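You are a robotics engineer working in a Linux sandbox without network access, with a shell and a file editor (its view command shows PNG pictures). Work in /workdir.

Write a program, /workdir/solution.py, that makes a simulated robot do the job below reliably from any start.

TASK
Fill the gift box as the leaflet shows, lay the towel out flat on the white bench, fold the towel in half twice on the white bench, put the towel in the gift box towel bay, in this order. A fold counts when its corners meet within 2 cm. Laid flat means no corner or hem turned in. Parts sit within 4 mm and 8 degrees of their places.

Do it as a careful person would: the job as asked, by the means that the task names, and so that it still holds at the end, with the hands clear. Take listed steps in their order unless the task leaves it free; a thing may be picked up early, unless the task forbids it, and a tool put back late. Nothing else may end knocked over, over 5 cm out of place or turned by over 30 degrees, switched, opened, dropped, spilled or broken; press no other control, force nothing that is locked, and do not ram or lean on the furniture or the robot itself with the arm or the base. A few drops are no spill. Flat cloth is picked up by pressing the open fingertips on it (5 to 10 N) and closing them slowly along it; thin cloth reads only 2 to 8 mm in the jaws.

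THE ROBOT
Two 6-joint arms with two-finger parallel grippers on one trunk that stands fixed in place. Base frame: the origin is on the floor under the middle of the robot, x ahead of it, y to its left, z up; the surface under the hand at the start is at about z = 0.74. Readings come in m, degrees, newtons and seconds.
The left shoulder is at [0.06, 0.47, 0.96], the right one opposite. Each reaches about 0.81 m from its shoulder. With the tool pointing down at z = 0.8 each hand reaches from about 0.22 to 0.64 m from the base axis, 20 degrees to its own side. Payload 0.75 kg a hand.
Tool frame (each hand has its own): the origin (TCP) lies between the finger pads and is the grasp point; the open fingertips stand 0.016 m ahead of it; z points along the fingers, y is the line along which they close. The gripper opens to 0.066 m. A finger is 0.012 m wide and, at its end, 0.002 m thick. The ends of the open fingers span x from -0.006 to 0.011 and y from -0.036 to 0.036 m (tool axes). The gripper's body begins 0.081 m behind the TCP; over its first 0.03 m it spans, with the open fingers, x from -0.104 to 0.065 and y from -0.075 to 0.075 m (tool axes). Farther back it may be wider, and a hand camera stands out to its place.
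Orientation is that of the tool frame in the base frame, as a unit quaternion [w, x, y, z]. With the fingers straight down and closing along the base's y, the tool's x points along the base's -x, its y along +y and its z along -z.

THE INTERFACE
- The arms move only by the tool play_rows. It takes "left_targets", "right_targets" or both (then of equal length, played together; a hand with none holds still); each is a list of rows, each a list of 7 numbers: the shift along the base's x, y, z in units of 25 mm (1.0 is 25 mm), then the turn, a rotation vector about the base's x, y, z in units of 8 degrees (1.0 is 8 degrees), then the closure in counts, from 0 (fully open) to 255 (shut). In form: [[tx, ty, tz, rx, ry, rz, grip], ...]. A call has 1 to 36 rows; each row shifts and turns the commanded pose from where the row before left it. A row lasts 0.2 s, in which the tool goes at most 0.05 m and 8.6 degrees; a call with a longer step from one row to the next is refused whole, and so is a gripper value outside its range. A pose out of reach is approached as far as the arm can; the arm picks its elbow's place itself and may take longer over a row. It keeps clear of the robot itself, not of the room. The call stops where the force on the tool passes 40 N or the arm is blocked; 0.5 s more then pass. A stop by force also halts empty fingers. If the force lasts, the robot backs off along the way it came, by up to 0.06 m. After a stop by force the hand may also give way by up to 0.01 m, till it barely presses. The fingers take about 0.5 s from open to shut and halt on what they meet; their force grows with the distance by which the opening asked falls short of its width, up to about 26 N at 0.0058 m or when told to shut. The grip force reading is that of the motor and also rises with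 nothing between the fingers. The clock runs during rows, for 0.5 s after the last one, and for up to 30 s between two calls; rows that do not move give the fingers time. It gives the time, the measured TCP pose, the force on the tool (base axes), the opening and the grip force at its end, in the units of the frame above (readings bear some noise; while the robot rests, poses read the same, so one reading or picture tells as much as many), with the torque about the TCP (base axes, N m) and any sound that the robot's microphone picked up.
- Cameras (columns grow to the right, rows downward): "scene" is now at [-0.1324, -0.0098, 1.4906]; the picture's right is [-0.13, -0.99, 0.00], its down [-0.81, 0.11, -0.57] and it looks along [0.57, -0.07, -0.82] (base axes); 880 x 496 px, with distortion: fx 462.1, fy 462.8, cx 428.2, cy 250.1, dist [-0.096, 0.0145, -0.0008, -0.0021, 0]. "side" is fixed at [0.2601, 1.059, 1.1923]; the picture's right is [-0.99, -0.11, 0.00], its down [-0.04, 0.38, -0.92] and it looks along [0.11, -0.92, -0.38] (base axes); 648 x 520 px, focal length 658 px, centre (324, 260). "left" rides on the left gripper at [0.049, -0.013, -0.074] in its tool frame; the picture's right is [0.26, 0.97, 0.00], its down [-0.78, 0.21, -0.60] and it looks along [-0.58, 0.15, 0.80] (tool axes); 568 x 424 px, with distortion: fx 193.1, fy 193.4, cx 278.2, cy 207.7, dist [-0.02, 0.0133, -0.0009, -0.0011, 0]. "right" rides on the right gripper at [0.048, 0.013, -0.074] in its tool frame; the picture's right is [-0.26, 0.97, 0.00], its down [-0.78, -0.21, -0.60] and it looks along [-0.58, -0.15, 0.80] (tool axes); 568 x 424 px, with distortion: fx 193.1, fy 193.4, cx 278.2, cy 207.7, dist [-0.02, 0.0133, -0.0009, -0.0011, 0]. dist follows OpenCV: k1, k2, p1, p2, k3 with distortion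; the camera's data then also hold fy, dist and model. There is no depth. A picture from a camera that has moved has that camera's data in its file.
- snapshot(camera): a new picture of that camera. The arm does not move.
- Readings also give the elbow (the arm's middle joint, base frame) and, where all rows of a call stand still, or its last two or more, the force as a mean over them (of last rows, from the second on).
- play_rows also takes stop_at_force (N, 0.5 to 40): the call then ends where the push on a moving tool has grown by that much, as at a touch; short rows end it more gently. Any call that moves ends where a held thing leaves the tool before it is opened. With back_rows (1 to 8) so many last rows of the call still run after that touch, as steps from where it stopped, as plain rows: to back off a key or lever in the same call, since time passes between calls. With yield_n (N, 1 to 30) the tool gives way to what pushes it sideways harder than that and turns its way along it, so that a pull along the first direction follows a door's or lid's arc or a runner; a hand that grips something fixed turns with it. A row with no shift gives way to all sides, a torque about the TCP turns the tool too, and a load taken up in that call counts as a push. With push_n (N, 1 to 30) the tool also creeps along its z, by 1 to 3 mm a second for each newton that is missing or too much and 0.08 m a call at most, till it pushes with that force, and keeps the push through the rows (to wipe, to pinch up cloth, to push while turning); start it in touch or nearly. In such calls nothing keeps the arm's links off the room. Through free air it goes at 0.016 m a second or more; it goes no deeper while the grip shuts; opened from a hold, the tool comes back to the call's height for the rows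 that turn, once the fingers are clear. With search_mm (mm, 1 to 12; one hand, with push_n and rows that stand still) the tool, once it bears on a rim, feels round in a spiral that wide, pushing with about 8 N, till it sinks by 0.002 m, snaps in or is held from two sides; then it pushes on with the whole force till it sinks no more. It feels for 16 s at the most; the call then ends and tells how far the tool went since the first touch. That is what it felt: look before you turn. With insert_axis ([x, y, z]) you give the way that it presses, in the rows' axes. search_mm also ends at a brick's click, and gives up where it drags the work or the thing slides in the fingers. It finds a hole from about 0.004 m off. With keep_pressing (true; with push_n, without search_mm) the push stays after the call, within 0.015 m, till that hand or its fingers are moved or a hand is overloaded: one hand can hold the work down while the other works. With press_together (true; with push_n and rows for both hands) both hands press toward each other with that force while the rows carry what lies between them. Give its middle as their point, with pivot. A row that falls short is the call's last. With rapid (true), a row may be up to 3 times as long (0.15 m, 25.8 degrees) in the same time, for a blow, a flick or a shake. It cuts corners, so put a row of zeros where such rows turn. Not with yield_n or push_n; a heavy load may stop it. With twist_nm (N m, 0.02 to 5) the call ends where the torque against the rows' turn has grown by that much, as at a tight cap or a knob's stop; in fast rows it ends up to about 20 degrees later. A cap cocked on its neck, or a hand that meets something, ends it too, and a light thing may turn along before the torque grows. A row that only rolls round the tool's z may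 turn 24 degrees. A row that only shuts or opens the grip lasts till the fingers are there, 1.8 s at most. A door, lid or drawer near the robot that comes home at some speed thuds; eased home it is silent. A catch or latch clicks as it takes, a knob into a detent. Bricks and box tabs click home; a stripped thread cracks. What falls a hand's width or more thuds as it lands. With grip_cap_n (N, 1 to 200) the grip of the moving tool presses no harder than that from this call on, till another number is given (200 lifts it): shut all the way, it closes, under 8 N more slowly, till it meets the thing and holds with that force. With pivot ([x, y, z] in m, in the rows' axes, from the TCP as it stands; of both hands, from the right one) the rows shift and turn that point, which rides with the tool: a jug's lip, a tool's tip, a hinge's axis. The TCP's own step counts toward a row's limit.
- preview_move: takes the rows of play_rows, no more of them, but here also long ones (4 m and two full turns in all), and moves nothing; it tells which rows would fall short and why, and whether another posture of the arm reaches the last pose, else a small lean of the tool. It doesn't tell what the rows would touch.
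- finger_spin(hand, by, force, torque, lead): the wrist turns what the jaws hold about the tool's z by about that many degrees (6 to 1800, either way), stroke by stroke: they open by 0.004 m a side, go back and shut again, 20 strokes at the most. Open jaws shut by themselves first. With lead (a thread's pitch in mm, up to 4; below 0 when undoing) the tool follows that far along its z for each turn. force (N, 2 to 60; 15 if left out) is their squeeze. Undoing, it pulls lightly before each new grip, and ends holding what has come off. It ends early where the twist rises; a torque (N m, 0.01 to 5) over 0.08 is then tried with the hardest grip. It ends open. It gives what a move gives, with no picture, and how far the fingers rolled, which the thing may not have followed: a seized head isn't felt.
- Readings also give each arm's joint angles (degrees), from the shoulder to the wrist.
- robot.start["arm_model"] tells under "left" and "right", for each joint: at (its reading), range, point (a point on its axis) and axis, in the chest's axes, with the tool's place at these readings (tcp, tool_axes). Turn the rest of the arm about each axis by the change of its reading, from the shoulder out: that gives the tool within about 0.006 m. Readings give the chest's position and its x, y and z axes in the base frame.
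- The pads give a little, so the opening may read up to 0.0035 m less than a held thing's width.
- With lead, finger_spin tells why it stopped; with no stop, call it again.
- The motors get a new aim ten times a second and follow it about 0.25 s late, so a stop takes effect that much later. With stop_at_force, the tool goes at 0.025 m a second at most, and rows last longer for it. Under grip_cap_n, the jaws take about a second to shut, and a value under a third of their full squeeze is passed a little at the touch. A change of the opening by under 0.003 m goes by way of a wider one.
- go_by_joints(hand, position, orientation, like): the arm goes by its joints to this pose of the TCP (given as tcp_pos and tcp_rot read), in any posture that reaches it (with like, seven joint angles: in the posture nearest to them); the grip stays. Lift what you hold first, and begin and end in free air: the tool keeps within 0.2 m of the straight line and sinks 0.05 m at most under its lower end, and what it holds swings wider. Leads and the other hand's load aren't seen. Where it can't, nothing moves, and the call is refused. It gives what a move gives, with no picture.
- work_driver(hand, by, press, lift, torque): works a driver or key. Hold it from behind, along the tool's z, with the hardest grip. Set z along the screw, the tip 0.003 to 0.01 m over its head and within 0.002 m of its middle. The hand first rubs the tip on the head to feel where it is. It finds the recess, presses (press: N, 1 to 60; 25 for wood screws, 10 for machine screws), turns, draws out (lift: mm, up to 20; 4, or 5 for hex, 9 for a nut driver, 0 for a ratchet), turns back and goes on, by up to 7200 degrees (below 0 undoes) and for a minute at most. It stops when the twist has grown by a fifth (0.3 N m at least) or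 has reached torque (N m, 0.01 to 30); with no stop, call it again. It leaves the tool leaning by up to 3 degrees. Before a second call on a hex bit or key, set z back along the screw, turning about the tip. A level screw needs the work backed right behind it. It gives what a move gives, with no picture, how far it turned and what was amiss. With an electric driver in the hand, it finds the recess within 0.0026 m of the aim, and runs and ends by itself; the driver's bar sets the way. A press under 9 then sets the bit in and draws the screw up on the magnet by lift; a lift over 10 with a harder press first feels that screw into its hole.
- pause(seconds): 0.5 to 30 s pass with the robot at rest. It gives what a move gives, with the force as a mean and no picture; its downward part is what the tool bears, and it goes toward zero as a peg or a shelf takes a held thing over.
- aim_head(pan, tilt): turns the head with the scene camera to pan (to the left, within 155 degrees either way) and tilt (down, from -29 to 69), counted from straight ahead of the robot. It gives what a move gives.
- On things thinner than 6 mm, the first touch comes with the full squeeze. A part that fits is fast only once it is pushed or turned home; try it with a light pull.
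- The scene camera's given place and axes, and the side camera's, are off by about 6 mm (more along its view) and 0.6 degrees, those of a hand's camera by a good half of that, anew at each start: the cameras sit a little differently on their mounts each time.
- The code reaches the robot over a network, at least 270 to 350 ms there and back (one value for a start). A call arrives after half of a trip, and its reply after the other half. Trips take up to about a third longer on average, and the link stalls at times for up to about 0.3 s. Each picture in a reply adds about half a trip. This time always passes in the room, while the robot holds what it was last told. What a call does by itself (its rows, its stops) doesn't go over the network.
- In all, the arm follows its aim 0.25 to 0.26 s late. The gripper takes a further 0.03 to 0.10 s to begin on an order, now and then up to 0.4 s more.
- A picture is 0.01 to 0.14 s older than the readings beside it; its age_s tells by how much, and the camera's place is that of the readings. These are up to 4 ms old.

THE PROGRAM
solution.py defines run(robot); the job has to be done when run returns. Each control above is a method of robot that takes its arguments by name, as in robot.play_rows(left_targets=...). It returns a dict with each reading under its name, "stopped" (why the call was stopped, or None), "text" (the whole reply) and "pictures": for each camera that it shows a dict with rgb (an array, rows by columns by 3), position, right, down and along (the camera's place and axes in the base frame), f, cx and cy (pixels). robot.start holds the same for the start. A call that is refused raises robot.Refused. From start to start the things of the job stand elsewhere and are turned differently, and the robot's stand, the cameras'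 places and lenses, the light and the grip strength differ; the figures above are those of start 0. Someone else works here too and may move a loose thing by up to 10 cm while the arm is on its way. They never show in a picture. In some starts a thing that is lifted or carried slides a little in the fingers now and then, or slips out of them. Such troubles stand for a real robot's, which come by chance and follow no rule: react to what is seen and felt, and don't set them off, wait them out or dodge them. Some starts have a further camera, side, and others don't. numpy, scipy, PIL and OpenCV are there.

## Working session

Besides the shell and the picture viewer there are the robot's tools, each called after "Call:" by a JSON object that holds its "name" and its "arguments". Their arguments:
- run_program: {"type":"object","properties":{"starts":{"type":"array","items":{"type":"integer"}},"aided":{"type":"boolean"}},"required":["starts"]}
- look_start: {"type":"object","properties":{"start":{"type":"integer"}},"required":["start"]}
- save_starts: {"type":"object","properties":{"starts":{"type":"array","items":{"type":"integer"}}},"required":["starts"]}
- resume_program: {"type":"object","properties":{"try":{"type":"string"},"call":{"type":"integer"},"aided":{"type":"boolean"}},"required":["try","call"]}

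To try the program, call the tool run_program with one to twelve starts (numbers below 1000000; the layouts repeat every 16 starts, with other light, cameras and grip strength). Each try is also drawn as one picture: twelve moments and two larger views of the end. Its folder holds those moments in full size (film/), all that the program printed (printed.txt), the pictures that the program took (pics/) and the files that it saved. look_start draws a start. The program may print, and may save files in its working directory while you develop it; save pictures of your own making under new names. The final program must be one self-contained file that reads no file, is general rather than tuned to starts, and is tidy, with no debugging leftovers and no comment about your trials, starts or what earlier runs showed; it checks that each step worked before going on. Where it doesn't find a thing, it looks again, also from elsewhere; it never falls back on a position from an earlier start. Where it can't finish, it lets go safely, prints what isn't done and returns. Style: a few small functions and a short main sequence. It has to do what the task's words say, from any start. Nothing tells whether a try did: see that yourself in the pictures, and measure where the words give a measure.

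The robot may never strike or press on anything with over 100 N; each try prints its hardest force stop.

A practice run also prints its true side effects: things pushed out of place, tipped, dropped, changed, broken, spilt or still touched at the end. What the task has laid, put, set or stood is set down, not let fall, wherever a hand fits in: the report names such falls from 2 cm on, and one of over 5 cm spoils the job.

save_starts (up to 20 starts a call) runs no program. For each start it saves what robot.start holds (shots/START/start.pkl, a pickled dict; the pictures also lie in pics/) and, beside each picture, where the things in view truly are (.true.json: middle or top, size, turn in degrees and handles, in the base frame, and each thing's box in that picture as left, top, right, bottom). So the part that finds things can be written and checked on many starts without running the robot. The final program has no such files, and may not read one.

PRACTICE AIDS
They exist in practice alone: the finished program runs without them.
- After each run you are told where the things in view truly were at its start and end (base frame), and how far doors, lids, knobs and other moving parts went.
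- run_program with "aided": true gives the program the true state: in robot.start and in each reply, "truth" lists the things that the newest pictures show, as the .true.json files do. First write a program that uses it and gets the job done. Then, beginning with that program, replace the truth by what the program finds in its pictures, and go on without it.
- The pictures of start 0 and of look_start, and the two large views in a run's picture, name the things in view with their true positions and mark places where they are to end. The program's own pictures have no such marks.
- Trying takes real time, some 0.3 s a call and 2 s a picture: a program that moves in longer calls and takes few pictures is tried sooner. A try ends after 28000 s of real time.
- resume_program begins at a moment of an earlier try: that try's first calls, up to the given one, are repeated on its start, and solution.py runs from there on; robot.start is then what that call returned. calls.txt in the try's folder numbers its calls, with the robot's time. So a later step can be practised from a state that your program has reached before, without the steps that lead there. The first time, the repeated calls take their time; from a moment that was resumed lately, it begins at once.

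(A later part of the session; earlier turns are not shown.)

```bash
cd /workdir; cat src/60_cloth.py src/62_room.py src/65_hang.py
```

```text
# ---------------------------------------------------------------- handling cloth

SCOOPS = {  # by layers: how far the fingertips start inside and outside a hem, and their first and last tilt
    1: (0.022, 0.007, 13, 13), 2: (0.024, 0.009, 20, 25), 4: (0.03, 0.012, 20, 36)}
EXCESS = ((-0.013, 0.018), (-0.02, 0.025), (-0.025, 0.03))  # by folds: how far a side may be off its length
INSET = 0.025  # a single hem is held this far from its corner


def fingertips_at(xy, heading, lean, z=BENCH):
    return with_fingertips(at(xy, z), tool(heading, lean))


def least_lean(arm, places, margin=2.0):
    """The least lean with which the fingertips reach all these (place, heading); None if there is none."""
    for lean in range(0, 43, 3):
        poses = [fingertips_at(xy, heading, lean, BENCH + z) for xy, heading in places for z in (0, 0.07)]
        if all(arm.reaches(pose, margin) for pose in poses):
            return lean
    return None


def depth_in(mask):
    """For each place of the plan, how far it lies inside the mask."""
    return cv2.distanceTransform(mask.astype(np.uint8), cv2.DIST_L2, 5) * Plan.CELL


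def lowest_tip_height(pose, gap):
    """How far the lowest corner of the fingertips is above the bench."""
    return pose.place(list(itertools.product((-0.002, 0.008), (-gap / 2, gap / 2), [FINGERTIP])))[:, 2].min() - BENCH


def press(robot, ways, closures, force):
    """Takes the hands along their ways and the fingers through the closures while the fingertips press down."""
    robot.call("play_rows", push_n=force, **{
        arm.hand + "_targets": rows_through(way + way[-1:] * len(closures), closures) for arm, way in ways.items()})
    for arm in ways:
        arm.closure, arm.aim = closures[-1], None


def touch_down(robot, poses, height=0.0):
    """Lowers the open fingertips at these poses till they bear on what lies there, about `height` over the bench."""
    poses = {arm: shifted(pose, (height + 0.006 - lowest_tip_height(pose, arm.gap)) * UP) for arm, pose in poses.items()}
    robot.move({arm: [shifted(pose, 0.008 * UP), pose] for arm, pose in poses.items()}, speed=0.04, may_stop=True)
    for _ in range(4):
        before = {arm: arm.pose.origin[2] for arm in poses}
        press(robot, {arm: [arm.pose] for arm in poses}, [max(arm.closure for arm in poses)] * 4, 8)
        print("  touch", [(round(1000 * lowest_tip_height(arm.pose, arm.gap), 1), arm.force[2]) for arm in poses])  # DEBUG
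        if all(before[arm] - arm.pose.origin[2] < 0.0005 or arm.force[2] > 9 for arm in poses):
            return


def pinch(robot, arm, pose, height):
    """Presses the open fingertips on the cloth at this pose and closes them slowly along it."""
    touch_down(robot, {arm: pose}, height)
    press(robot, {arm: [arm.pose]}, [*np.linspace(arm.closure, 255, 12), 255, 255], 8)


def scoop_way(arm, hem, inward, layers, height=0.0):
    """The tool's poses while the fingers shut from astride a hem: the inner tip stays, the outer keeps on the bench."""
    inside, outside, first, last = SCOOPS[layers]
    shares = np.linspace(0, 1, int((inside + outside) / 0.0035) + 1)
    heading = arm.azimuth(hem) + wrap(bearing(inward) + 90 - arm.azimuth(hem), 180)
    for more, lean in itertools.product((0, 6, -6, 12), range(0, 37, 3)):
        way = []
        for gap, tilt in zip((1 - shares) * (inside + outside), first + more + shares * (last - first)):
            rise = max(gap * math.sin(math.radians(tilt)), 0.0018 * layers + 0.001)
            way.append(with_fingertips(at(hem + inward * (inside - gap / 2), BENCH + height + rise / 2),
                                       turned(tilt * np.cross(inward, UP)) @ tool(heading, lean)))
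        if arm.reaches(way[0], 1.5) and arm.reaches(way[-1], 1.5):
            return way
    raise Trouble(f"the towel lies out of the {arm.hand} arm's reach")


def scoop(robot, hems, layers):
    """Takes hems, given as (point, inward): one fingertip pins the cloth, the other slides under its edge."""
    ways = {arm: scoop_way(arm, *hem, layers) for arm, hem in hems.items()}
    touch_down(robot, {arm: way[0] for arm, way in ways.items()})
    steps = len(next(iter(ways.values())))
    press(robot, ways, [*np.linspace(closure_for(sum(SCOOPS[layers][:2])), 255, steps), 255, 255], 6)
    robot.move({arm: [shifted(arm.pose, 0.022 * UP)] for arm in hems}, speed=0.06, may_stop=True)
    print("  scoop", [(arm.hand, arm.gap) for arm in hems])  # DEBUG
    return all(holds_cloth(arm, layers) for arm in hems)


def holds_cloth(arm, layers=1):
    return arm.gap > 0.00175 * layers - 0.0005


def towel_evidence(view, hidden=False):
    """For each pixel: 1 where it shows the towel, -1 where it doesn't, 0 where something is in the way."""
    like = view.likeness(TOWEL_COLOUR)
    return (2 * like - 1) * ~(view.robot_mask & (like < 0.5) | hidden)


def fit_corner(view, guess, reach, hidden=False):
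    """The towel's corner near the guess, a frame whose x and y run along its hems; and how fully its tip shows."""
    evidence, radius, found = towel_evidence(view, hidden), reach + 0.04, []
    steps = np.arange(-radius, radius, 0.001)
    grid = np.stack(np.meshgrid(steps, steps, [0], indexing="ij"), -1)[:, :, 0]
    away = np.linalg.norm(grid, axis=2)
    for turn in range(-18, 19, 3):
        frame = Frame(guess.origin, rot("z", turn) @ guess.axes)
        seen = view.sample(evidence, view.project(frame.place(grid))) * (away < radius)
        score = seen[::-1, ::-1].cumsum(0).cumsum(1)[::-1, ::-1] - 200 * away - 1e6 * (away > reach) - 0.03 * turn ** 2
        row, column = np.unravel_index(np.argmax(score), score.shape)
        tip = seen[row + 3:row + 20, column + 3:column + 20]
        found.append((score.max(), Frame(frame.place(grid[row, column]), frame.axes),
                      np.maximum(tip, 0).sum() / max(np.abs(tip).sum(), 60)))
    return max(found, key=lambda f: f[0])[1:]


def corner_frame(place, along, across, layers=1):
    """A corner on the bench; its x is `along` one hem, its y is the level normal on the side of `across`."""
    x = unit(at(along, 0))
    y = np.cross(UP, x) * np.sign(np.cross(UP, x)[:2] @ across[:2])
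    return Frame(at(place, BENCH + layers * LAYER * 0.7), np.array([x, y, UP]).T)


def grooves(view, z):
    """The part of the plan where a dark line shows on the level z, as along a hem that lies on cloth."""
    shade = cv2.GaussianBlur(Plan.of(view, np.log(np.maximum(view.colours[..., 1], 0.02)), z), (0, 0), 0.6)
    return cv2.morphologyEx(shade, cv2.MORPH_BLACKHAT, disc(3)) > 0.1


def towel_corners(view, folds, floor=0.0, hidden=False):
    """The corners of the towel if it lies as a smooth rectangle, folded so many times; else None.

    Their frames have x along its length and come in the order far left, far right, near right, near left."""
    layers, size = 2 ** folds, np.array([TOWEL_LENGTH / (1 + (folds > 1)), TOWEL_WIDTH / (1 + (folds > 0))])
    plan = Plan.of(view, towel_evidence(view, hidden), BENCH + floor + layers * LAYER)
    middle, _ = fit_rectangle(plan, size / 2)
    axes, fits = rot("z", wrap(middle.heading + 90, 180) - 90), []
    for a, b in ((-1, 1), (1, 1), (1, -1), (-1, -1)):
        guess = corner_frame(middle.origin + axes @ at(size * (a, b) / 2, 0), -a * axes[:, 0], -b * axes[:, 1], layers)
        fits.append(fit_corner(view, shifted(guess, floor * UP), 0.025, hidden))
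    places = np.array([corner.origin for corner, _ in fits])
    inside = Plan.area(places)
    astray = ((plan < 0) & (depth_in(inside) > 0.012) | (plan > 0) & grown(inside, 30) & ~grown(inside, 6)
              | (plan > 0) & grooves(view, BENCH + floor + layers * LAYER) & (depth_in(inside) > 0.024)).sum()
    excess = np.linalg.norm(places - np.roll(places, -1, 0), axis=1) - np.tile(size, 2)
    print("  corners", places[:, :2].round(3).tolist(), [round(float(f), 2) for _, f in fits], astray, (excess * 1000).round(), ((plan > 0) & grooves(view, BENCH + floor + layers * LAYER) & (depth_in(inside) > 0.024)).sum())  # DEBUG
    print("  truth", robot_truth())  # DEBUG
    least, most = EXCESS[folds]
    if min(fill for _, fill in fits) < 0.75 or astray * Plan.CELL ** 2 > 0.0001 or excess.min() < least or excess.max() > most:
        return None
    return [corner for corner, _ in fits]


def see_corner(robot, arm, guess, reach):
    corner, fill = fit_corner(robot.look(arm.hand), guess, reach)
    print("  corner", arm.hand, ((corner.origin - guess.origin) * 1000).round(), round(float(fill), 2), robot.controls.near(corner.origin))  # DEBUG
    if fill < 0.5 or length(corner.origin - guess.origin) > reach - 0.002:
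        raise Trouble("a corner of the towel is not where it was seen")
    return corner


def take_hems(robot, corners, inset, layers):
    """Has each arm scoop the hem that runs along its corner's x, `inset` from that corner."""
    def hems():
        return {arm: (corner.place([inset, 0, 0]), corner.axes[:, 1]) for arm, corner in corners.items()}

    for _ in range(3):
        hover = {arm: scoop_way(arm, *hem, layers, 0.037)[0] for arm, hem in hems().items()}
        level = max(BENCH + 0.1, *(arm.pose.origin[2] for arm in corners))
        robot.move({arm: [reaching(arm, at(pose.origin, level), pose.axes), pose] for arm, pose in hover.items()},
                   settle=1, gap=sum(SCOOPS[layers][:2]))
        corners = {arm: see_corner(robot, arm, corner, 0.03) for arm, corner in corners.items()}
        if scoop(robot, hems(), layers):
            return corners
        robot.move({arm: [shifted(arm.pose, -0.014 * UP)] for arm in corners}, speed=0.06, may_stop=True)
        let_go(robot, {arm: -inward for arm, (_, inward) in hems().items()})
    raise Trouble("the fingers keep missing the towel's hem")


def check_hold(arms, layers=1):
    if not all(holds_cloth(arm, max(layers - 0.5, 1)) for arm in arms):
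        raise Trouble("the towel slipped out of the fingers")


def let_go(robot, ways, gap=0.032):
    """Opens the fingers, and lifts the hands off the way that each hem falls."""
    robot.grip(ways, gap, rows=2)
    robot.move({arm: [reaching(arm, fingertips(arm) + out * way + up * UP, arm.pose.axes)
                      for out, up in ((0.008, 0.012), (0.01, 0.05))] for arm, way in ways.items()}, speed=0.07, may_stop=True)


# ---------------------------------------------------------------- making room for the towel

def towel_site(bench):
    """Where the flat towel's near right corner is to lie: in reach of both hands, and well clear of the box."""
    near, grid = max(0.285, bench.front + 0.025), Plan.grid()
    taken = grown(Plan.area(block_hull(bench.box, BOX_HALF, 0)), 16)
    for hull in bench.hulls():
        taken |= grown(Plan.area(hull), 32)
    beside = taken & (grid[..., 0] > near - 0.02) & (grid[..., 0] < near + TOWEL_WIDTH + 0.01)
    return np.array([near, grid[beside][:, 1].max(initial=-0.06), BENCH])


def heap_grips(robot, bench):
    """Arms and poses with which to take hold of an outer part of the towel, off any rim; the best first."""
    grid, heights = Plan.grid(), bench.heights(towel=False)
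    rims = cv2.morphologyEx(heights, cv2.MORPH_GRADIENT, disc(1)) > 0.01
    off_rim, obstacles = np.minimum(depth_in(~rims), 0.03), Obstacles(heights * (heights > TRAY_HEIGHT))
    middle, options = grid[bench.towel].mean(0), []
    for arm, turn in itertools.product(robot.arms.values(), range(-60, 61, 15)):
        heading = arm.azimuth(middle) + turn
        across = np.round(0.025 / Plan.CELL * rot("z", heading)[:2, 1]).astype(int)
        clear, cloth = (np.minimum.reduce([np.roll(plan, side * across, (0, 1)) for side in (-1, 0, 1)])
                        for plan in (off_rim, np.minimum(depth_in(bench.towel), 0.016)))
        worth = (1.5 * cloth + clear + 0.1 * np.linalg.norm(grid - middle, axis=2) - ~bench.towel
                 - 0.3 * np.maximum(np.linalg.norm(grid - shoulder(arm.hand)[:2], axis=2), 0.55)).astype(np.float32)
        for _ in range(4):
            _, best, _, cell = cv2.minMaxLoc(worth)
            cv2.circle(worth, cell, 16, -9, -1)
            lean = least_lean(arm, [(Plan.places(cell), heading)])
            pose = None if lean is None else fingertips_at(Plan.places(cell), heading, lean, BENCH + 0.008)
            if pose and best > -0.9 and obstacles.room(pose.place(gripper_points(arm.hand, 0.06))):
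                options.append((best - abs(turn) / 20000, arm, pose))
    return [option[1:] for option in sorted(options, key=lambda option: -option[0])]


def take_heap(robot, bench):
    """Grips the towel anywhere and lifts it a little; returns the arm that holds it."""
    missed = []
    for _ in range(5):
        survey(robot, bench)
        grips = heap_grips(robot, bench) if bench.towel.any() else []
        grips = [grip for grip in grips if all(length(grip[1].origin - place) > 0.03 for place in missed)]
        if not grips:
            break
        arm, pose = grips[0]
        robot.travel(arm, shifted(pose, 0.07 * UP), BENCH + 0.15, settle=1, gap=0.06)
        view = robot.look(arm.hand)
        spot = pose.place([PAD_MIDDLE, 0, FINGERTIP]) + 0.012 * ring(12)
        if view.sample(towel_evidence(view), view.project(spot)).sum() < 0:
            continue
        pinch(robot, arm, pose, 0.008)
        robot.move({arm: [reaching(arm, fingertips(arm) + 0.12 * UP, pose.axes)]}, speed=0.1)
        print("  heap", arm.hand, pose.origin, arm.gap)  # DEBUG
        if holds_cloth(arm):
            return arm
        missed.append(pose.origin)
    raise Trouble("the towel could not be taken hold of")


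def put_down(robot, bench, arm):
    """Lowers the towel that this hand holds onto the free part of the bench, and lets go."""
    spot = towel_site(bench) + [0.11, 0.12, 0]
    way = [reaching(arm, at(spot, BENCH + z), tool(arm.azimuth(spot))) for z in (0.36, 0.2, 0.04)]
    robot.swing({arm: way[0]}, BENCH + 0.34, speed=0.14)
    robot.move({arm: way[1:]}, speed=0.14, may_stop=True)
    robot.grip([arm], FULL_GAP)


def tray_grip(tray):
    return fingertips_at(tray.place([0.003 - TRAY_HALF[0], 0, 0]), tray.heading - 90, 0, BENCH + 0.008)


def slide_tray(robot, bench, goal, tolerance):
    """Takes the tray by its near rim and slides it to the goal."""
    arm = robot.left
    for _ in range(3):
        if length(bench.tray.origin - goal.origin) < tolerance and abs(wrap(bench.tray.heading - goal.heading, 180)) < 10:
            return
        grip = tray_grip(bench.tray)
        robot.travel(arm, reaching(arm, at(grip.origin, BENCH + 0.07), grip.axes), BENCH + 0.12, settle=1, gap=0.04)
        seen = find_tray(robot.look(arm.hand))
        print("  tray", seen and (seen.origin - bench.tray.origin, seen.heading - bench.tray.heading))  # DEBUG
        if seen and length(seen.origin - bench.tray.origin) < 0.04:
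            robot.move({arm: [shifted(tray_grip(seen), 0.03 * UP), tray_grip(seen)]}, speed=0.06)
            robot.grip([arm], 0.0, rows=3)
            print("  tray gap", arm.gap)  # DEBUG
            robot.move({arm: [shifted(tray_grip(goal), 0.001 * UP)]}, speed=0.08, turn_rate=15)
            robot.grip([arm], 0.03)
            robot.move({arm: [reaching(arm, fingertips(arm) + 0.05 * UP, arm.pose.axes)]}, speed=0.1)
        survey(robot, bench)
    raise Trouble("the tray could not be slid to its place")


def tray_siding(robot, bench):
    """A place for the tray behind the part of the bench that the towel needs."""
    left_edge = Plan.grid()[bench.area & (np.abs(Plan.grid()[..., 0] - bench.front - 0.4) < 0.05)][:, 1].max()
    y = min(left_edge - 0.125, shoulder("left")[1])
    places = [level_frame((bench.front + depth + TRAY_HALF[0], y)) for depth in np.arange(0.405, 0.3, -0.005)]
    return next((place for place in places if robot.left.reaches(shifted(tray_grip(place), 0.03 * UP), 1.0)), places[-1])


def make_room(robot, bench):
    """Takes the towel off its tray, and slides the tray to the back of the bench."""
    for _ in range(4):
        survey(robot, bench)
        if bench.tray is None:
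            return
        if not (bench.towel & grown(bench.tray_area(), 6)).any():
            bench.tray_home = bench.tray_home or bench.tray
            return slide_tray(robot, bench, tray_siding(robot, bench), 0.04)
        put_down(robot, bench, take_heap(robot, bench))
    raise Trouble("the towel could not be taken off the tray")


# ---------------------------------------------------------------- finding the towel's corners in the air

HANGING_PLACE = np.array([0.39, 0.04, 1.43])
LEAST_DIAGONAL = 0.415  # between two hands that hold opposite corners, once the lower one has eased off


def pointing(arm, position, lean, turn=0.0):
    """The tool at this position, leaning away from its shoulder, or by `turn` to the side of that."""
    return Frame(np.array(position, float), tool(arm.azimuth(np.array(position)) + turn * SIDE[arm.hand], lean))


def steepest(arm, position):
    """The tool at this position, as nearly upright as the arm allows."""
    poses = [pointing(arm, position, lean) for lean in range(0, 121, 5)]
    return next((pose for pose in poses if arm.reaches(pose, 4)), poses[-1])


def outline_gaps(view, points):
    """How far each point lies outside the towel's outline in this view, and whether the view can tell."""
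    teal = opened(view.likeness(TOWEL_COLOUR) > 0.4, 1)
    pixels, away = view.project(points), np.linalg.norm(points - view.eye, axis=1)
    gaps = view.sample(cv2.distanceTransform((~teal).astype(np.uint8), cv2.DIST_L2, 5), pixels) * away / view.lens[0, 0]
    shown = (view.sample(view.robot_mask & ~teal, pixels, 1.0) < 0.5) & ((points - view.eye) @ view.axes[:, 2] > 0.02)
    doubt = 0.02 * np.maximum(away - 0.12, 0)
    return np.maximum(gaps - doubt, 0) * shown, shown


def lowest_tip(views, grip):
    """The lowest point of the towel that hangs from `grip`, carved out of its outlines; None if there is none."""
    low, high = grip - [0.15, 0.15, 0.58], grip + [0.15, 0.15, -0.08]
    for step in (0.006, 0.0015):
        points = np.stack(np.meshgrid(*(np.arange(a, b, step) for a, b in zip(low, high))), -1).reshape(-1, 3)
        gaps, shown = zip(*(outline_gaps(view, points) for view in views))
        cost = points[:, 2] + 3 * np.linalg.norm(gaps, axis=0)
        cost[(np.sum(shown, 0) < max(len(views) - 1, 2)) | (np.max(gaps, 0) > 0.01)] = np.inf
        if np.isinf(cost.min()):
            return None
        tip = points[cost < cost.min() + step].mean(0) if step < 0.002 else points[np.argmin(cost)]
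        low, high = tip - 0.018, tip + 0.018
    return tip


def rough_tip(view, grip):
    """The towel's lowest point in the scene camera's view, taken to hang plumb; None if nothing hangs there."""
    plumb = grip - np.arange(0.05, 0.6, 0.005)[:, None] * UP
    rows = plumb[:, None] + np.arange(-0.12, 0.12, 0.003)[:, None] * [0, 1, 0]
    covered = (view.sample(view.likeness(TOWEL_COLOUR), view.project(rows)) > 0.5).sum(1) > 1
    return plumb[covered][-1] if covered.sum() > 5 else None


def tip_width(view, tip):
    """How many millimetres wide the towel shows in this view a little above its tip."""
    line = tip + 0.025 * UP + np.arange(-0.05, 0.05, 0.001)[:, None] * unit(np.cross(tip - view.eye, UP))
    return view.sample(view.likeness(TOWEL_COLOUR), view.project(line)).sum()


def look_at_tip(robot, arm, grip):
    """Looks at the hanging towel's lowest tip from two sides; returns it, the views and the side nearer to edge on."""
    views = [robot.look("scene")]
    tip = rough_tip(views[0], grip)
    if tip is None:
        raise Trouble("the towel slipped out of the fingers")
    for turn in (-28, 25):
        way = rot("z", arm.azimuth(grip) + turn * SIDE[arm.hand])[:, 0]
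        robot.swing({arm: pointing(arm, at(grip - 0.16 * way, max(tip[2] + 0.02, BENCH + 0.18)), 72)}, gap=FULL_GAP)
        views.append(robot.look(arm.hand))
        found = lowest_tip(views, grip)
        tip = tip if found is None else found
        print("  tip", found, robot.controls.near(tip))  # DEBUG
    print("  widths", [tip_width(view, tip) for view in views[1:]])  # DEBUG
    return tip, views, -1 if tip_width(views[1], tip) < tip_width(views[2], tip) else 1


def take_lowest_tip(robot, arm, grip, misses):
    """Has the arm grip the lowest tip of the towel that hangs from `grip`; tells whether it did.

    After each miss it comes from another side and grips higher. The wrist turns aside only while the tool is level."""
    def behind(back, turn):
        pose = pointing(arm, tip + (0.014 + 0.004 * misses) * UP, 92, turn)
        return shifted(pose, -back * pose.axes[:, 2])

    tip, views, side = look_at_tip(robot, arm, grip)
    turns = [turn for turn in side * (1, -1, 0)[misses % 3] * np.array([30, 15, 0])
             if arm.reaches(behind(0.12, turn), 3) and arm.reaches(behind(-0.02, turn), 3)]
    if not turns:
        raise Trouble(f"the towel's lowest corner hangs out of the {arm.hand} arm's reach")
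    for way in ((0.12, 0), (0.09, turns[0])), ((0.035, turns[0]),):
        robot.move({arm: [behind(*step) for step in way]}, speed=0.1)
        views.append(robot.look(arm.hand))
        found = lowest_tip(views, grip)
        tip = tip if found is None else found
        print("  tip", found, robot.controls.near(tip))  # DEBUG
    robot.move({arm: [behind(-0.011 if misses else -0.006, turns[0])]}, speed=0.05)
    robot.grip([arm], 0.0, rows=4)
    print("  took", arm.gap, round(length(grip - arm.pose.origin), 3), turns[0], arm.joints, robot.other(arm).gap)  # DEBUG
    if holds_cloth(arm):
        robot.move({arm: [pointing(arm, arm.pose.origin + 0.015 * UP, 92)]})
        return holds_cloth(arm)
    robot.grip([arm], FULL_GAP)
    robot.move({arm: [behind(0.08, turns[0]), behind(0.12, 0)]}, speed=0.1)
    return False


def hand_over(robot, giver, taker):
    """Lets the towel go with one hand, and hangs it up with the other."""
    level = max(taker.pose.origin[2], 1.14)
    robot.move({taker: [pointing(taker, (0.39, 0.04 + 0.04 * SIDE[taker.hand], level), 60)],
                giver: [pointing(giver, (0.39, 0.04 + 0.06 * SIDE[giver.hand], level), 60)]}, speed=0.14)
    robot.grip([giver], FULL_GAP)
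    away = pointing(giver, (0.33, 0.04 + 0.22 * SIDE[giver.hand], level + 0.03), 40)
    robot.move({giver: [away, away], taker: [taker.pose, steepest(taker, HANGING_PLACE)]}, speed=0.14, settle=4)


def take_diagonal(robot, holder):
    """Goes from any grip on the towel to one by two opposite corners: the lowest tip is always a corner."""
    robot.move({holder: [steepest(holder, at(HANGING_PLACE, z)) for z in (1.1, HANGING_PLACE[2])]}, speed=0.14, settle=4)
    for handovers in range(5):
        taker = robot.other(holder)
        if not any(take_lowest_tip(robot, taker, holder.pose.origin, misses) for misses in range(5)):
            break
        if handovers and length(holder.pose.origin - taker.pose.origin) > LEAST_DIAGONAL:
            return
        hand_over(robot, holder, taker)
        holder = taker
    raise Trouble("two opposite corners of the towel could not be found")
```

```bash
cd /workdir; cat src/70_spread.py src/75_fold.py; cat build.py; cat dev/cloth0.py; ls dev
```

```text
# ---------------------------------------------------------------- laying the towel out

TIP_INSET = 0.008  # a corner that is held by its tip is held this far in, along either hem


def lay_diagonal(robot, site):
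    """Stretches the towel between its two held corners and trails it down, the other two toward the robot."""
    diagonal = math.hypot(TOWEL_LENGTH, TOWEL_WIDTH)
    middle = site[1] + diagonal / 2 - 0.015
    robot.move({arm: [pointing(arm, (0.36, 0.08 + 0.14 * SIDE[arm.hand], 1.16), 50)] for arm in robot.arms.values()},
               speed=0.14)
    for steps in ((0.0, 0.3),), ((-0.02, 0.225), (0.175, 0.045), (0.195, 0.012)):
        robot.move({arm: [reaching(arm, np.array([site[0] + x, middle + (diagonal / 2 - 0.007) * SIDE[arm.hand], BENCH + z]),
                                   tool(-58 * SIDE[arm.hand], 20)) for x, z in steps] for arm in robot.arms.values()},
                   speed=0.13, settle=2)
        check_hold(robot.arms.values())


def hem_line(view, ear):
    """How plainly the long hem of this ear runs on over the other layer, as a dark line."""
    shade = np.log(np.maximum(view.colours[..., 1], 0.02))
    along, across = np.arange(0.17, 0.29, 0.002), np.arange(-0.05, 0.05, 0.001)
    points = ear.place(np.stack(np.meshgrid(along, across, [0.002], indexing="ij"), -1)[:, :, 0])
    strip, cloth = view.sample(shade, view.project(points)), view.sample(towel_evidence(view), view.project(points))
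    groove = np.minimum(np.roll(strip, 5, 1), np.roll(strip, -5, 1)) - strip
    groove = np.clip(groove, -0.1, 0.1) * (np.minimum(np.roll(cloth, 9, 1), np.roll(cloth, -9, 1)) > 0.5)
    rows = np.arange(len(along))
    return max(groove[rows, np.linspace(first, first + drift, len(rows)).round().astype(int)].mean()
               for first in range(28, 73) for drift in range(-22, 23))


def upper_ear(robot):
    """Of the two free corners of the diagonally laid towel, the one of the upper layer, with the arm on its side."""
    view, ears = robot.look("scene"), []
    cloth = blobs(opened(Plan.of(view, towel_evidence(view), BENCH + LAYER) > 0, 2))
    places = Plan.places(pixels_of(cloth[0])) if cloth else np.zeros((0, 2))
    for arm, other in itertools.permutations(robot.arms.values()):
        own, opposite = fingertips(arm)[:2], fingertips(other)[:2]
        side = places[(places[:, 1] - (own[1] + opposite[1]) / 2) * SIDE[arm.hand] > 0.04]
        if len(side):
            tip = side[np.argmin(side[:, 0])]
            ear, fill = fit_corner(view, corner_frame(tip, opposite - tip, own - tip), 0.025)
            ears.append((hem_line(view, ear), fill, arm, ear))
            print("  ear", arm.hand, ear.origin, round(ear.heading), round(float(fill), 2), round(float(ears[-1][0]), 3), robot.controls.near(ear.origin))  # DEBUG
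    whole = [ear for ear in ears if ear[1] > 0.7]
    if whole and (max(ear[0] for ear in whole) > 0.02 or len(whole) == 1 and max(ear[0] for ear in ears) < 0.02):
        return max(whole, key=lambda ear: ear[0])[2:]
    return None


def lay_by_hem(robot, site, insets):
    """Lifts the towel by the long hem that both hands hold, and trails it down toward the robot."""
    def way(arm, steps):
        y = site[1] + TOWEL_LENGTH / 2 + (TOWEL_LENGTH / 2 + 0.003 - insets[arm]) * SIDE[arm.hand]
        axes = tool((-50 if insets[arm] == TIP_INSET else -75) * SIDE[arm.hand], 12)
        return [reaching(arm, np.array([site[0] + x, y, BENCH + z]), axes) for x, z in steps]

    for steps in ((0.15, 0.32), (0.33, 0.32)), ((0.315, 0.265), (0.235, 0.225), (0.16, 0.16), (0.04, 0.045), (0.018, 0.014)):
        robot.move({arm: way(arm, steps) for arm in insets}, speed=0.13, settle=3)
        check_hold(insets)
    let_go(robot, dict.fromkeys(insets, np.array([-1.0, 0, 0])), 0.04)


def spread_towel(robot, bench, _):
    make_room(robot, bench)
    site = towel_site(bench)
    checkpoint(robot, bench, "room")  # DEBUG
    take_diagonal(robot, take_heap(robot, bench))
    checkpoint(robot, bench, "diag")  # DEBUG
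    for _ in range(3):
        lay_diagonal(robot, site)
        checkpoint(robot, bench, "crown")  # DEBUG
        if found := upper_ear(robot):
            break
    else:
        raise Trouble("the towel's upper corner is not to be seen")
    arm, ear = found
    let_go(robot, {arm: np.array([0, SIDE[arm.hand], 0])}, 0.04)
    take_hems(robot, {arm: ear}, INSET, 1)
    lay_by_hem(robot, site, {other: INSET if other is arm else TIP_INSET for other in robot.arms.values()})


# ---------------------------------------------------------------- folding the towel and stowing it

TRAIL = 0.8  # a lifted and drawn towel reaches this share of its length from the fingers
STUB = {1: 0.012, 2: 0.012}  # by layers: a released hem falls so far beyond the fingertips
ASIDE = {1: (0, -0.004, 0), 2: (0.004, 0, 0)}  # by layers: makes up for the outer layer's longer way round the folds
BAY_PATH = ((-0.085, 0.33), (-0.095, 0.21), (-0.03, 0.185), (0.045, 0.105), (0.08, 0.04), (0.09, 0.008))  # along, height


def swapped(corner):
    return Frame(corner.origin, corner.axes[:, [1, 0, 2]])


def lower_hem(robot, arm, way, stretch):
    """How far the lower layer's hem lies beyond the fingertips, judged over a stretch on the camera's side."""
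    view, steps = robot.look(arm.hand), np.arange(-0.02, 0.06, 0.0005)
    beside = np.cross(UP, way) * np.sign(np.cross(UP, way) @ arm.pose.axes[:, 0])
    points = at(fingertips(arm), BENCH + LAYER) + steps[:, None, None] * way + np.arange(0.007, stretch, 0.001)[:, None] * beside
    return steps[np.argmax(view.sample(towel_evidence(view), view.project(points)).sum(1).cumsum())]


def fold_over(robot, starts, goals, inset, layers, pull):
    """Folds the towel so that the corner at each arm's start comes onto the corner at its goal.

    Their frames have x along the hem and y toward the fold. The towel is first drawn back by `pull`."""
    starts = take_hems(robot, starts, inset, layers)
    way = unit(sum(at(goals[arm].origin - starts[arm].origin, 0) for arm in starts))
    span = np.mean([length(goals[arm].origin - starts[arm].origin) for arm in starts])
    axes = {arm: tool(bearing(way) + 90 * np.sign(wrap(bearing(-arm.pose.axes[:, 0]) - bearing(way)))) for arm in starts}
    leads, top, low = dict.fromkeys(starts, 0.004 * layers), span / 2 - 0.018, 0.005 + 2 * layers * LAYER

    def go(steps, speed):
        robot.move({arm: [reaching(arm, at(goal.place([inset, 0, 0]) + ASIDE[layers] + (leads[arm] * (height > low) - back) * way, BENCH + height),
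                                   axes[arm]) for back, height in steps] for arm, goal in goals.items()}, speed=speed, settle=1)
        check_hold(starts, layers)

    goals = {arm: shifted(goal, -pull * way) for arm, goal in goals.items()}
    go([(0.9 * span - pull, 0.3 * span), (TRAIL * span, 0.4 * span)], 0.1)
    for _ in range(4):
        view = robot.look("scene")
        goals = {arm: fit_corner(view, goal, 0.05)[0] for arm, goal in goals.items()}
        if layers == 1:
            goals = {arm: see_corner(robot, arm, goal, 0.03) for arm, goal in goals.items()}
        print("  goal", [robot.controls.near(goal.origin) for goal in goals.values()])  # DEBUG
        go([(span / 2, top), (top - 0.004, top), (0.036, 0.048 + layers * LAYER), (0.015, low), (0.004, low)], 0.07)
        misses = {arm: lower_hem(robot, arm, way, min(inset - 0.005, 0.04)) - STUB[layers] for arm in starts}
        print("  misses", [round(1000 * m) for m in misses.values()], [fingertips(arm) for arm in starts], robot_truth())  # DEBUG
        if max(map(abs, misses.values())) < 0.0048:
            break
        go([(0.04, 0.05), (span / 2, top), (TRAIL * span, 0.4 * span)], 0.1)
        leads = {arm: leads[arm] + misses[arm] for arm in starts}
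    else:
        raise Trouble("the towel's hems do not come to meet")
    let_go(robot, dict.fromkeys(starts, way))
    print([pairs(tw(robot, arm.hand)) for arm in starts][-1])  # DEBUG


def fold_lengthwise(robot, bench, corners):
    """With both hands, lays the near long hem on the far one."""
    far_left, far_right, near_right, near_left = corners
    crease = np.mean([corner.origin[0] for corner in corners])
    fold_over(robot, {robot.left: near_left, robot.right: near_right}, {robot.left: far_left, robot.right: far_right},
              INSET, 1, max(crease - max(bench.front + 0.03, 0.31), 0.01))


def fold_across(robot, bench, corners):
    """With the left hand, lays the strip's left end on its right end."""
    far_left, far_right, _, _ = corners
    fold_over(robot, {robot.left: swapped(far_left)}, {robot.left: swapped(far_right)}, 0.05, 2,
              max(towel_site(bench)[1] + 0.1 - far_right.origin[1], 0.015))


def way_into_bay(arm, bench, hem, grip_side):
    """The cost and the poses of the best way to trail the folded towel into its bay from the open end, held at `hem`."""
    obstacles, options = Obstacles(bench.heights(towel=False)), []
    for sign, tilt in itertools.product((1, -1), (8, 0, -8)):
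        way = sign * bench.box.axes[:, 1]
        heading = bearing(-way) + grip_side
        axes = turned(tilt * np.cross(-way, UP)) @ tool(heading)
        middle = bench.box.place(BAY_MIDDLE) + axes[:, 0] * hem
        poses = [reaching(arm, middle + along * way + height * UP, axes) for along, height in BAY_PATH]
        room = min(obstacles.room(pose.place(gripper_points(arm.hand, 0.024))) for pose in poses[-2:])
        if room and all(arm.reaches(pose) for pose in poses):
            turn = abs(wrap(heading - arm.azimuth(middle))) + 2 * length(turn_between(axes, poses[-1].axes))
            options.append((turn / 100 + (1.5, 0.5, 0, 0)[room - 1] - tilt / 50, way, poses))
    if not options:
        raise Trouble("the right hand has no way into the towel bay")
    return min(options, key=lambda option: option[0])[1:]


def stow_towel(robot, bench, corners):
    """With the right hand, takes the folded towel by its open end and trails it into the bay."""
    arm, inset = robot.right, 0.052
    corner = take_hems(robot, {arm: swapped(corners[1])}, inset, 4)[arm]
    inward, heading = corner.axes[:, 1], bearing(-arm.pose.axes[:, 0])
    grip_side = 90 * np.sign(wrap(heading - bearing(inward)))
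    hem = (inset - TOWEL_WIDTH / 4) * np.sign(corner.axes[:, 0] @ arm.pose.axes[:, 0])
    robot.move({arm: [reaching(arm, fingertips(arm) + ahead * inward + height * UP, tool(bearing(inward) + grip_side))
                      for ahead, height in ((0.02, 0.09), (0.03, 0.31))]}, speed=0.1)
    check_hold([arm], 4)
    way, poses = way_into_bay(arm, bench, hem, grip_side)
    robot.move({arm: poses[:1]}, speed=0.1, settle=3)
    check_hold([arm], 4)
    tw(robot)  # DEBUG
    robot.move({arm: poses[1:]}, speed=0.07, settle=1)
    check_hold([arm], 4)
    print(pairs(tw(robot, "right")))  # DEBUG
    let_go(robot, {arm: 0.3 * way}, 0.024)
    print(pairs(tw(robot, "right")))  # DEBUG


def towel_in_bay(bench):
    """Whether the last look over the bench shows the towel, neatly folded, inside the bay's walls."""
    view, (a, b) = bench.view, BOX_HALF
    rim = [(-a, -b), (DIVIDER[1], -b), (DIVIDER[1], b), (-a, b)]
    walls = [bench.box.place([(*end, z) for end in ends for z in (0.02, BOX_HEIGHT)]) for ends in zip(rim, np.roll(rim, 1, 0))]
    hidden = view.covered_by(*walls, *bench.hulls()) & (view.likeness(TOWEL_COLOUR) < 0.5)
    corners = towel_corners(view, 2, BOX_FLOOR, hidden)
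    return bool(corners) and all(np.all(np.abs(bench.box.local(corner.origin) - BAY_MIDDLE)[:2] < (0.097, b + 0.003))
                                 for corner in corners)


"""python3 build.py dev/exp.py [checkpoint.pkl]  |  python3 build.py final"""
import sys, glob, base64, zlib, pickle
src=''.join(open(f).read() for f in sorted(glob.glob('/workdir/src/*.py')))
if sys.argv[1]=='final':
    src=''.join(l for l in src.splitlines(True) if '# DEBUG' not in l).rstrip()+'\n'
else:
    st=base64.b64encode(zlib.compress(open(sys.argv[2],'rb').read())).decode() if len(sys.argv)>2 else ''
    if st: print('resume at call',pickle.load(open(sys.argv[2],'rb'))['n'])
    src+=f'STATE={st!r}\nQUIET=False\n'+open('/workdir/dev/harness.py').read()+open(sys.argv[1]).read()
compile(src,'solution.py','exec'); open('/workdir/solution.py','w').write(src)

_exp.py
base0.py
built.py
cloth0.py
cloth_old.py
e_all.py
e_f1.py
e_f2.py
e_f3.py
e_f4.py
e_f5.py
e_f6.py
e_f7.py
e_f8.py
e_f9.py
e_g1.py
e_g2.py
e_id.py
e_items.py
e_keep.py
e_t1.py
e_t10.py
e_t11.py
e_t12.py
e_t2.py
e_t3.py
e_t4.py
e_t5.py
e_t6.py
e_t7.py
e_t8.py
e_t9.py
ed.py
fit_box.py
fit_err.py
fit_fingers.py
fit_play.py
grips.pkl
handerr.pkl
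harness.py
held.pkl
layouts.py
lg.py
lib.py
m.py
ma.sh
mk.sh
mock.py
t1.py
t10.py
t11.py
t12.py
t13.py
t14.py
t15.py
t16.py
t17.py
t18.py
t19.py
t2.py
t20.py
t21.py
t22.py
t23.py
t24.py
t25.py
t26.py
t27.py
t28.py
t3.py
t4.py
t5.py
t6.py
t7.py
t8.py
t9.py
t_scene.py
tips.pkl
util.py
```

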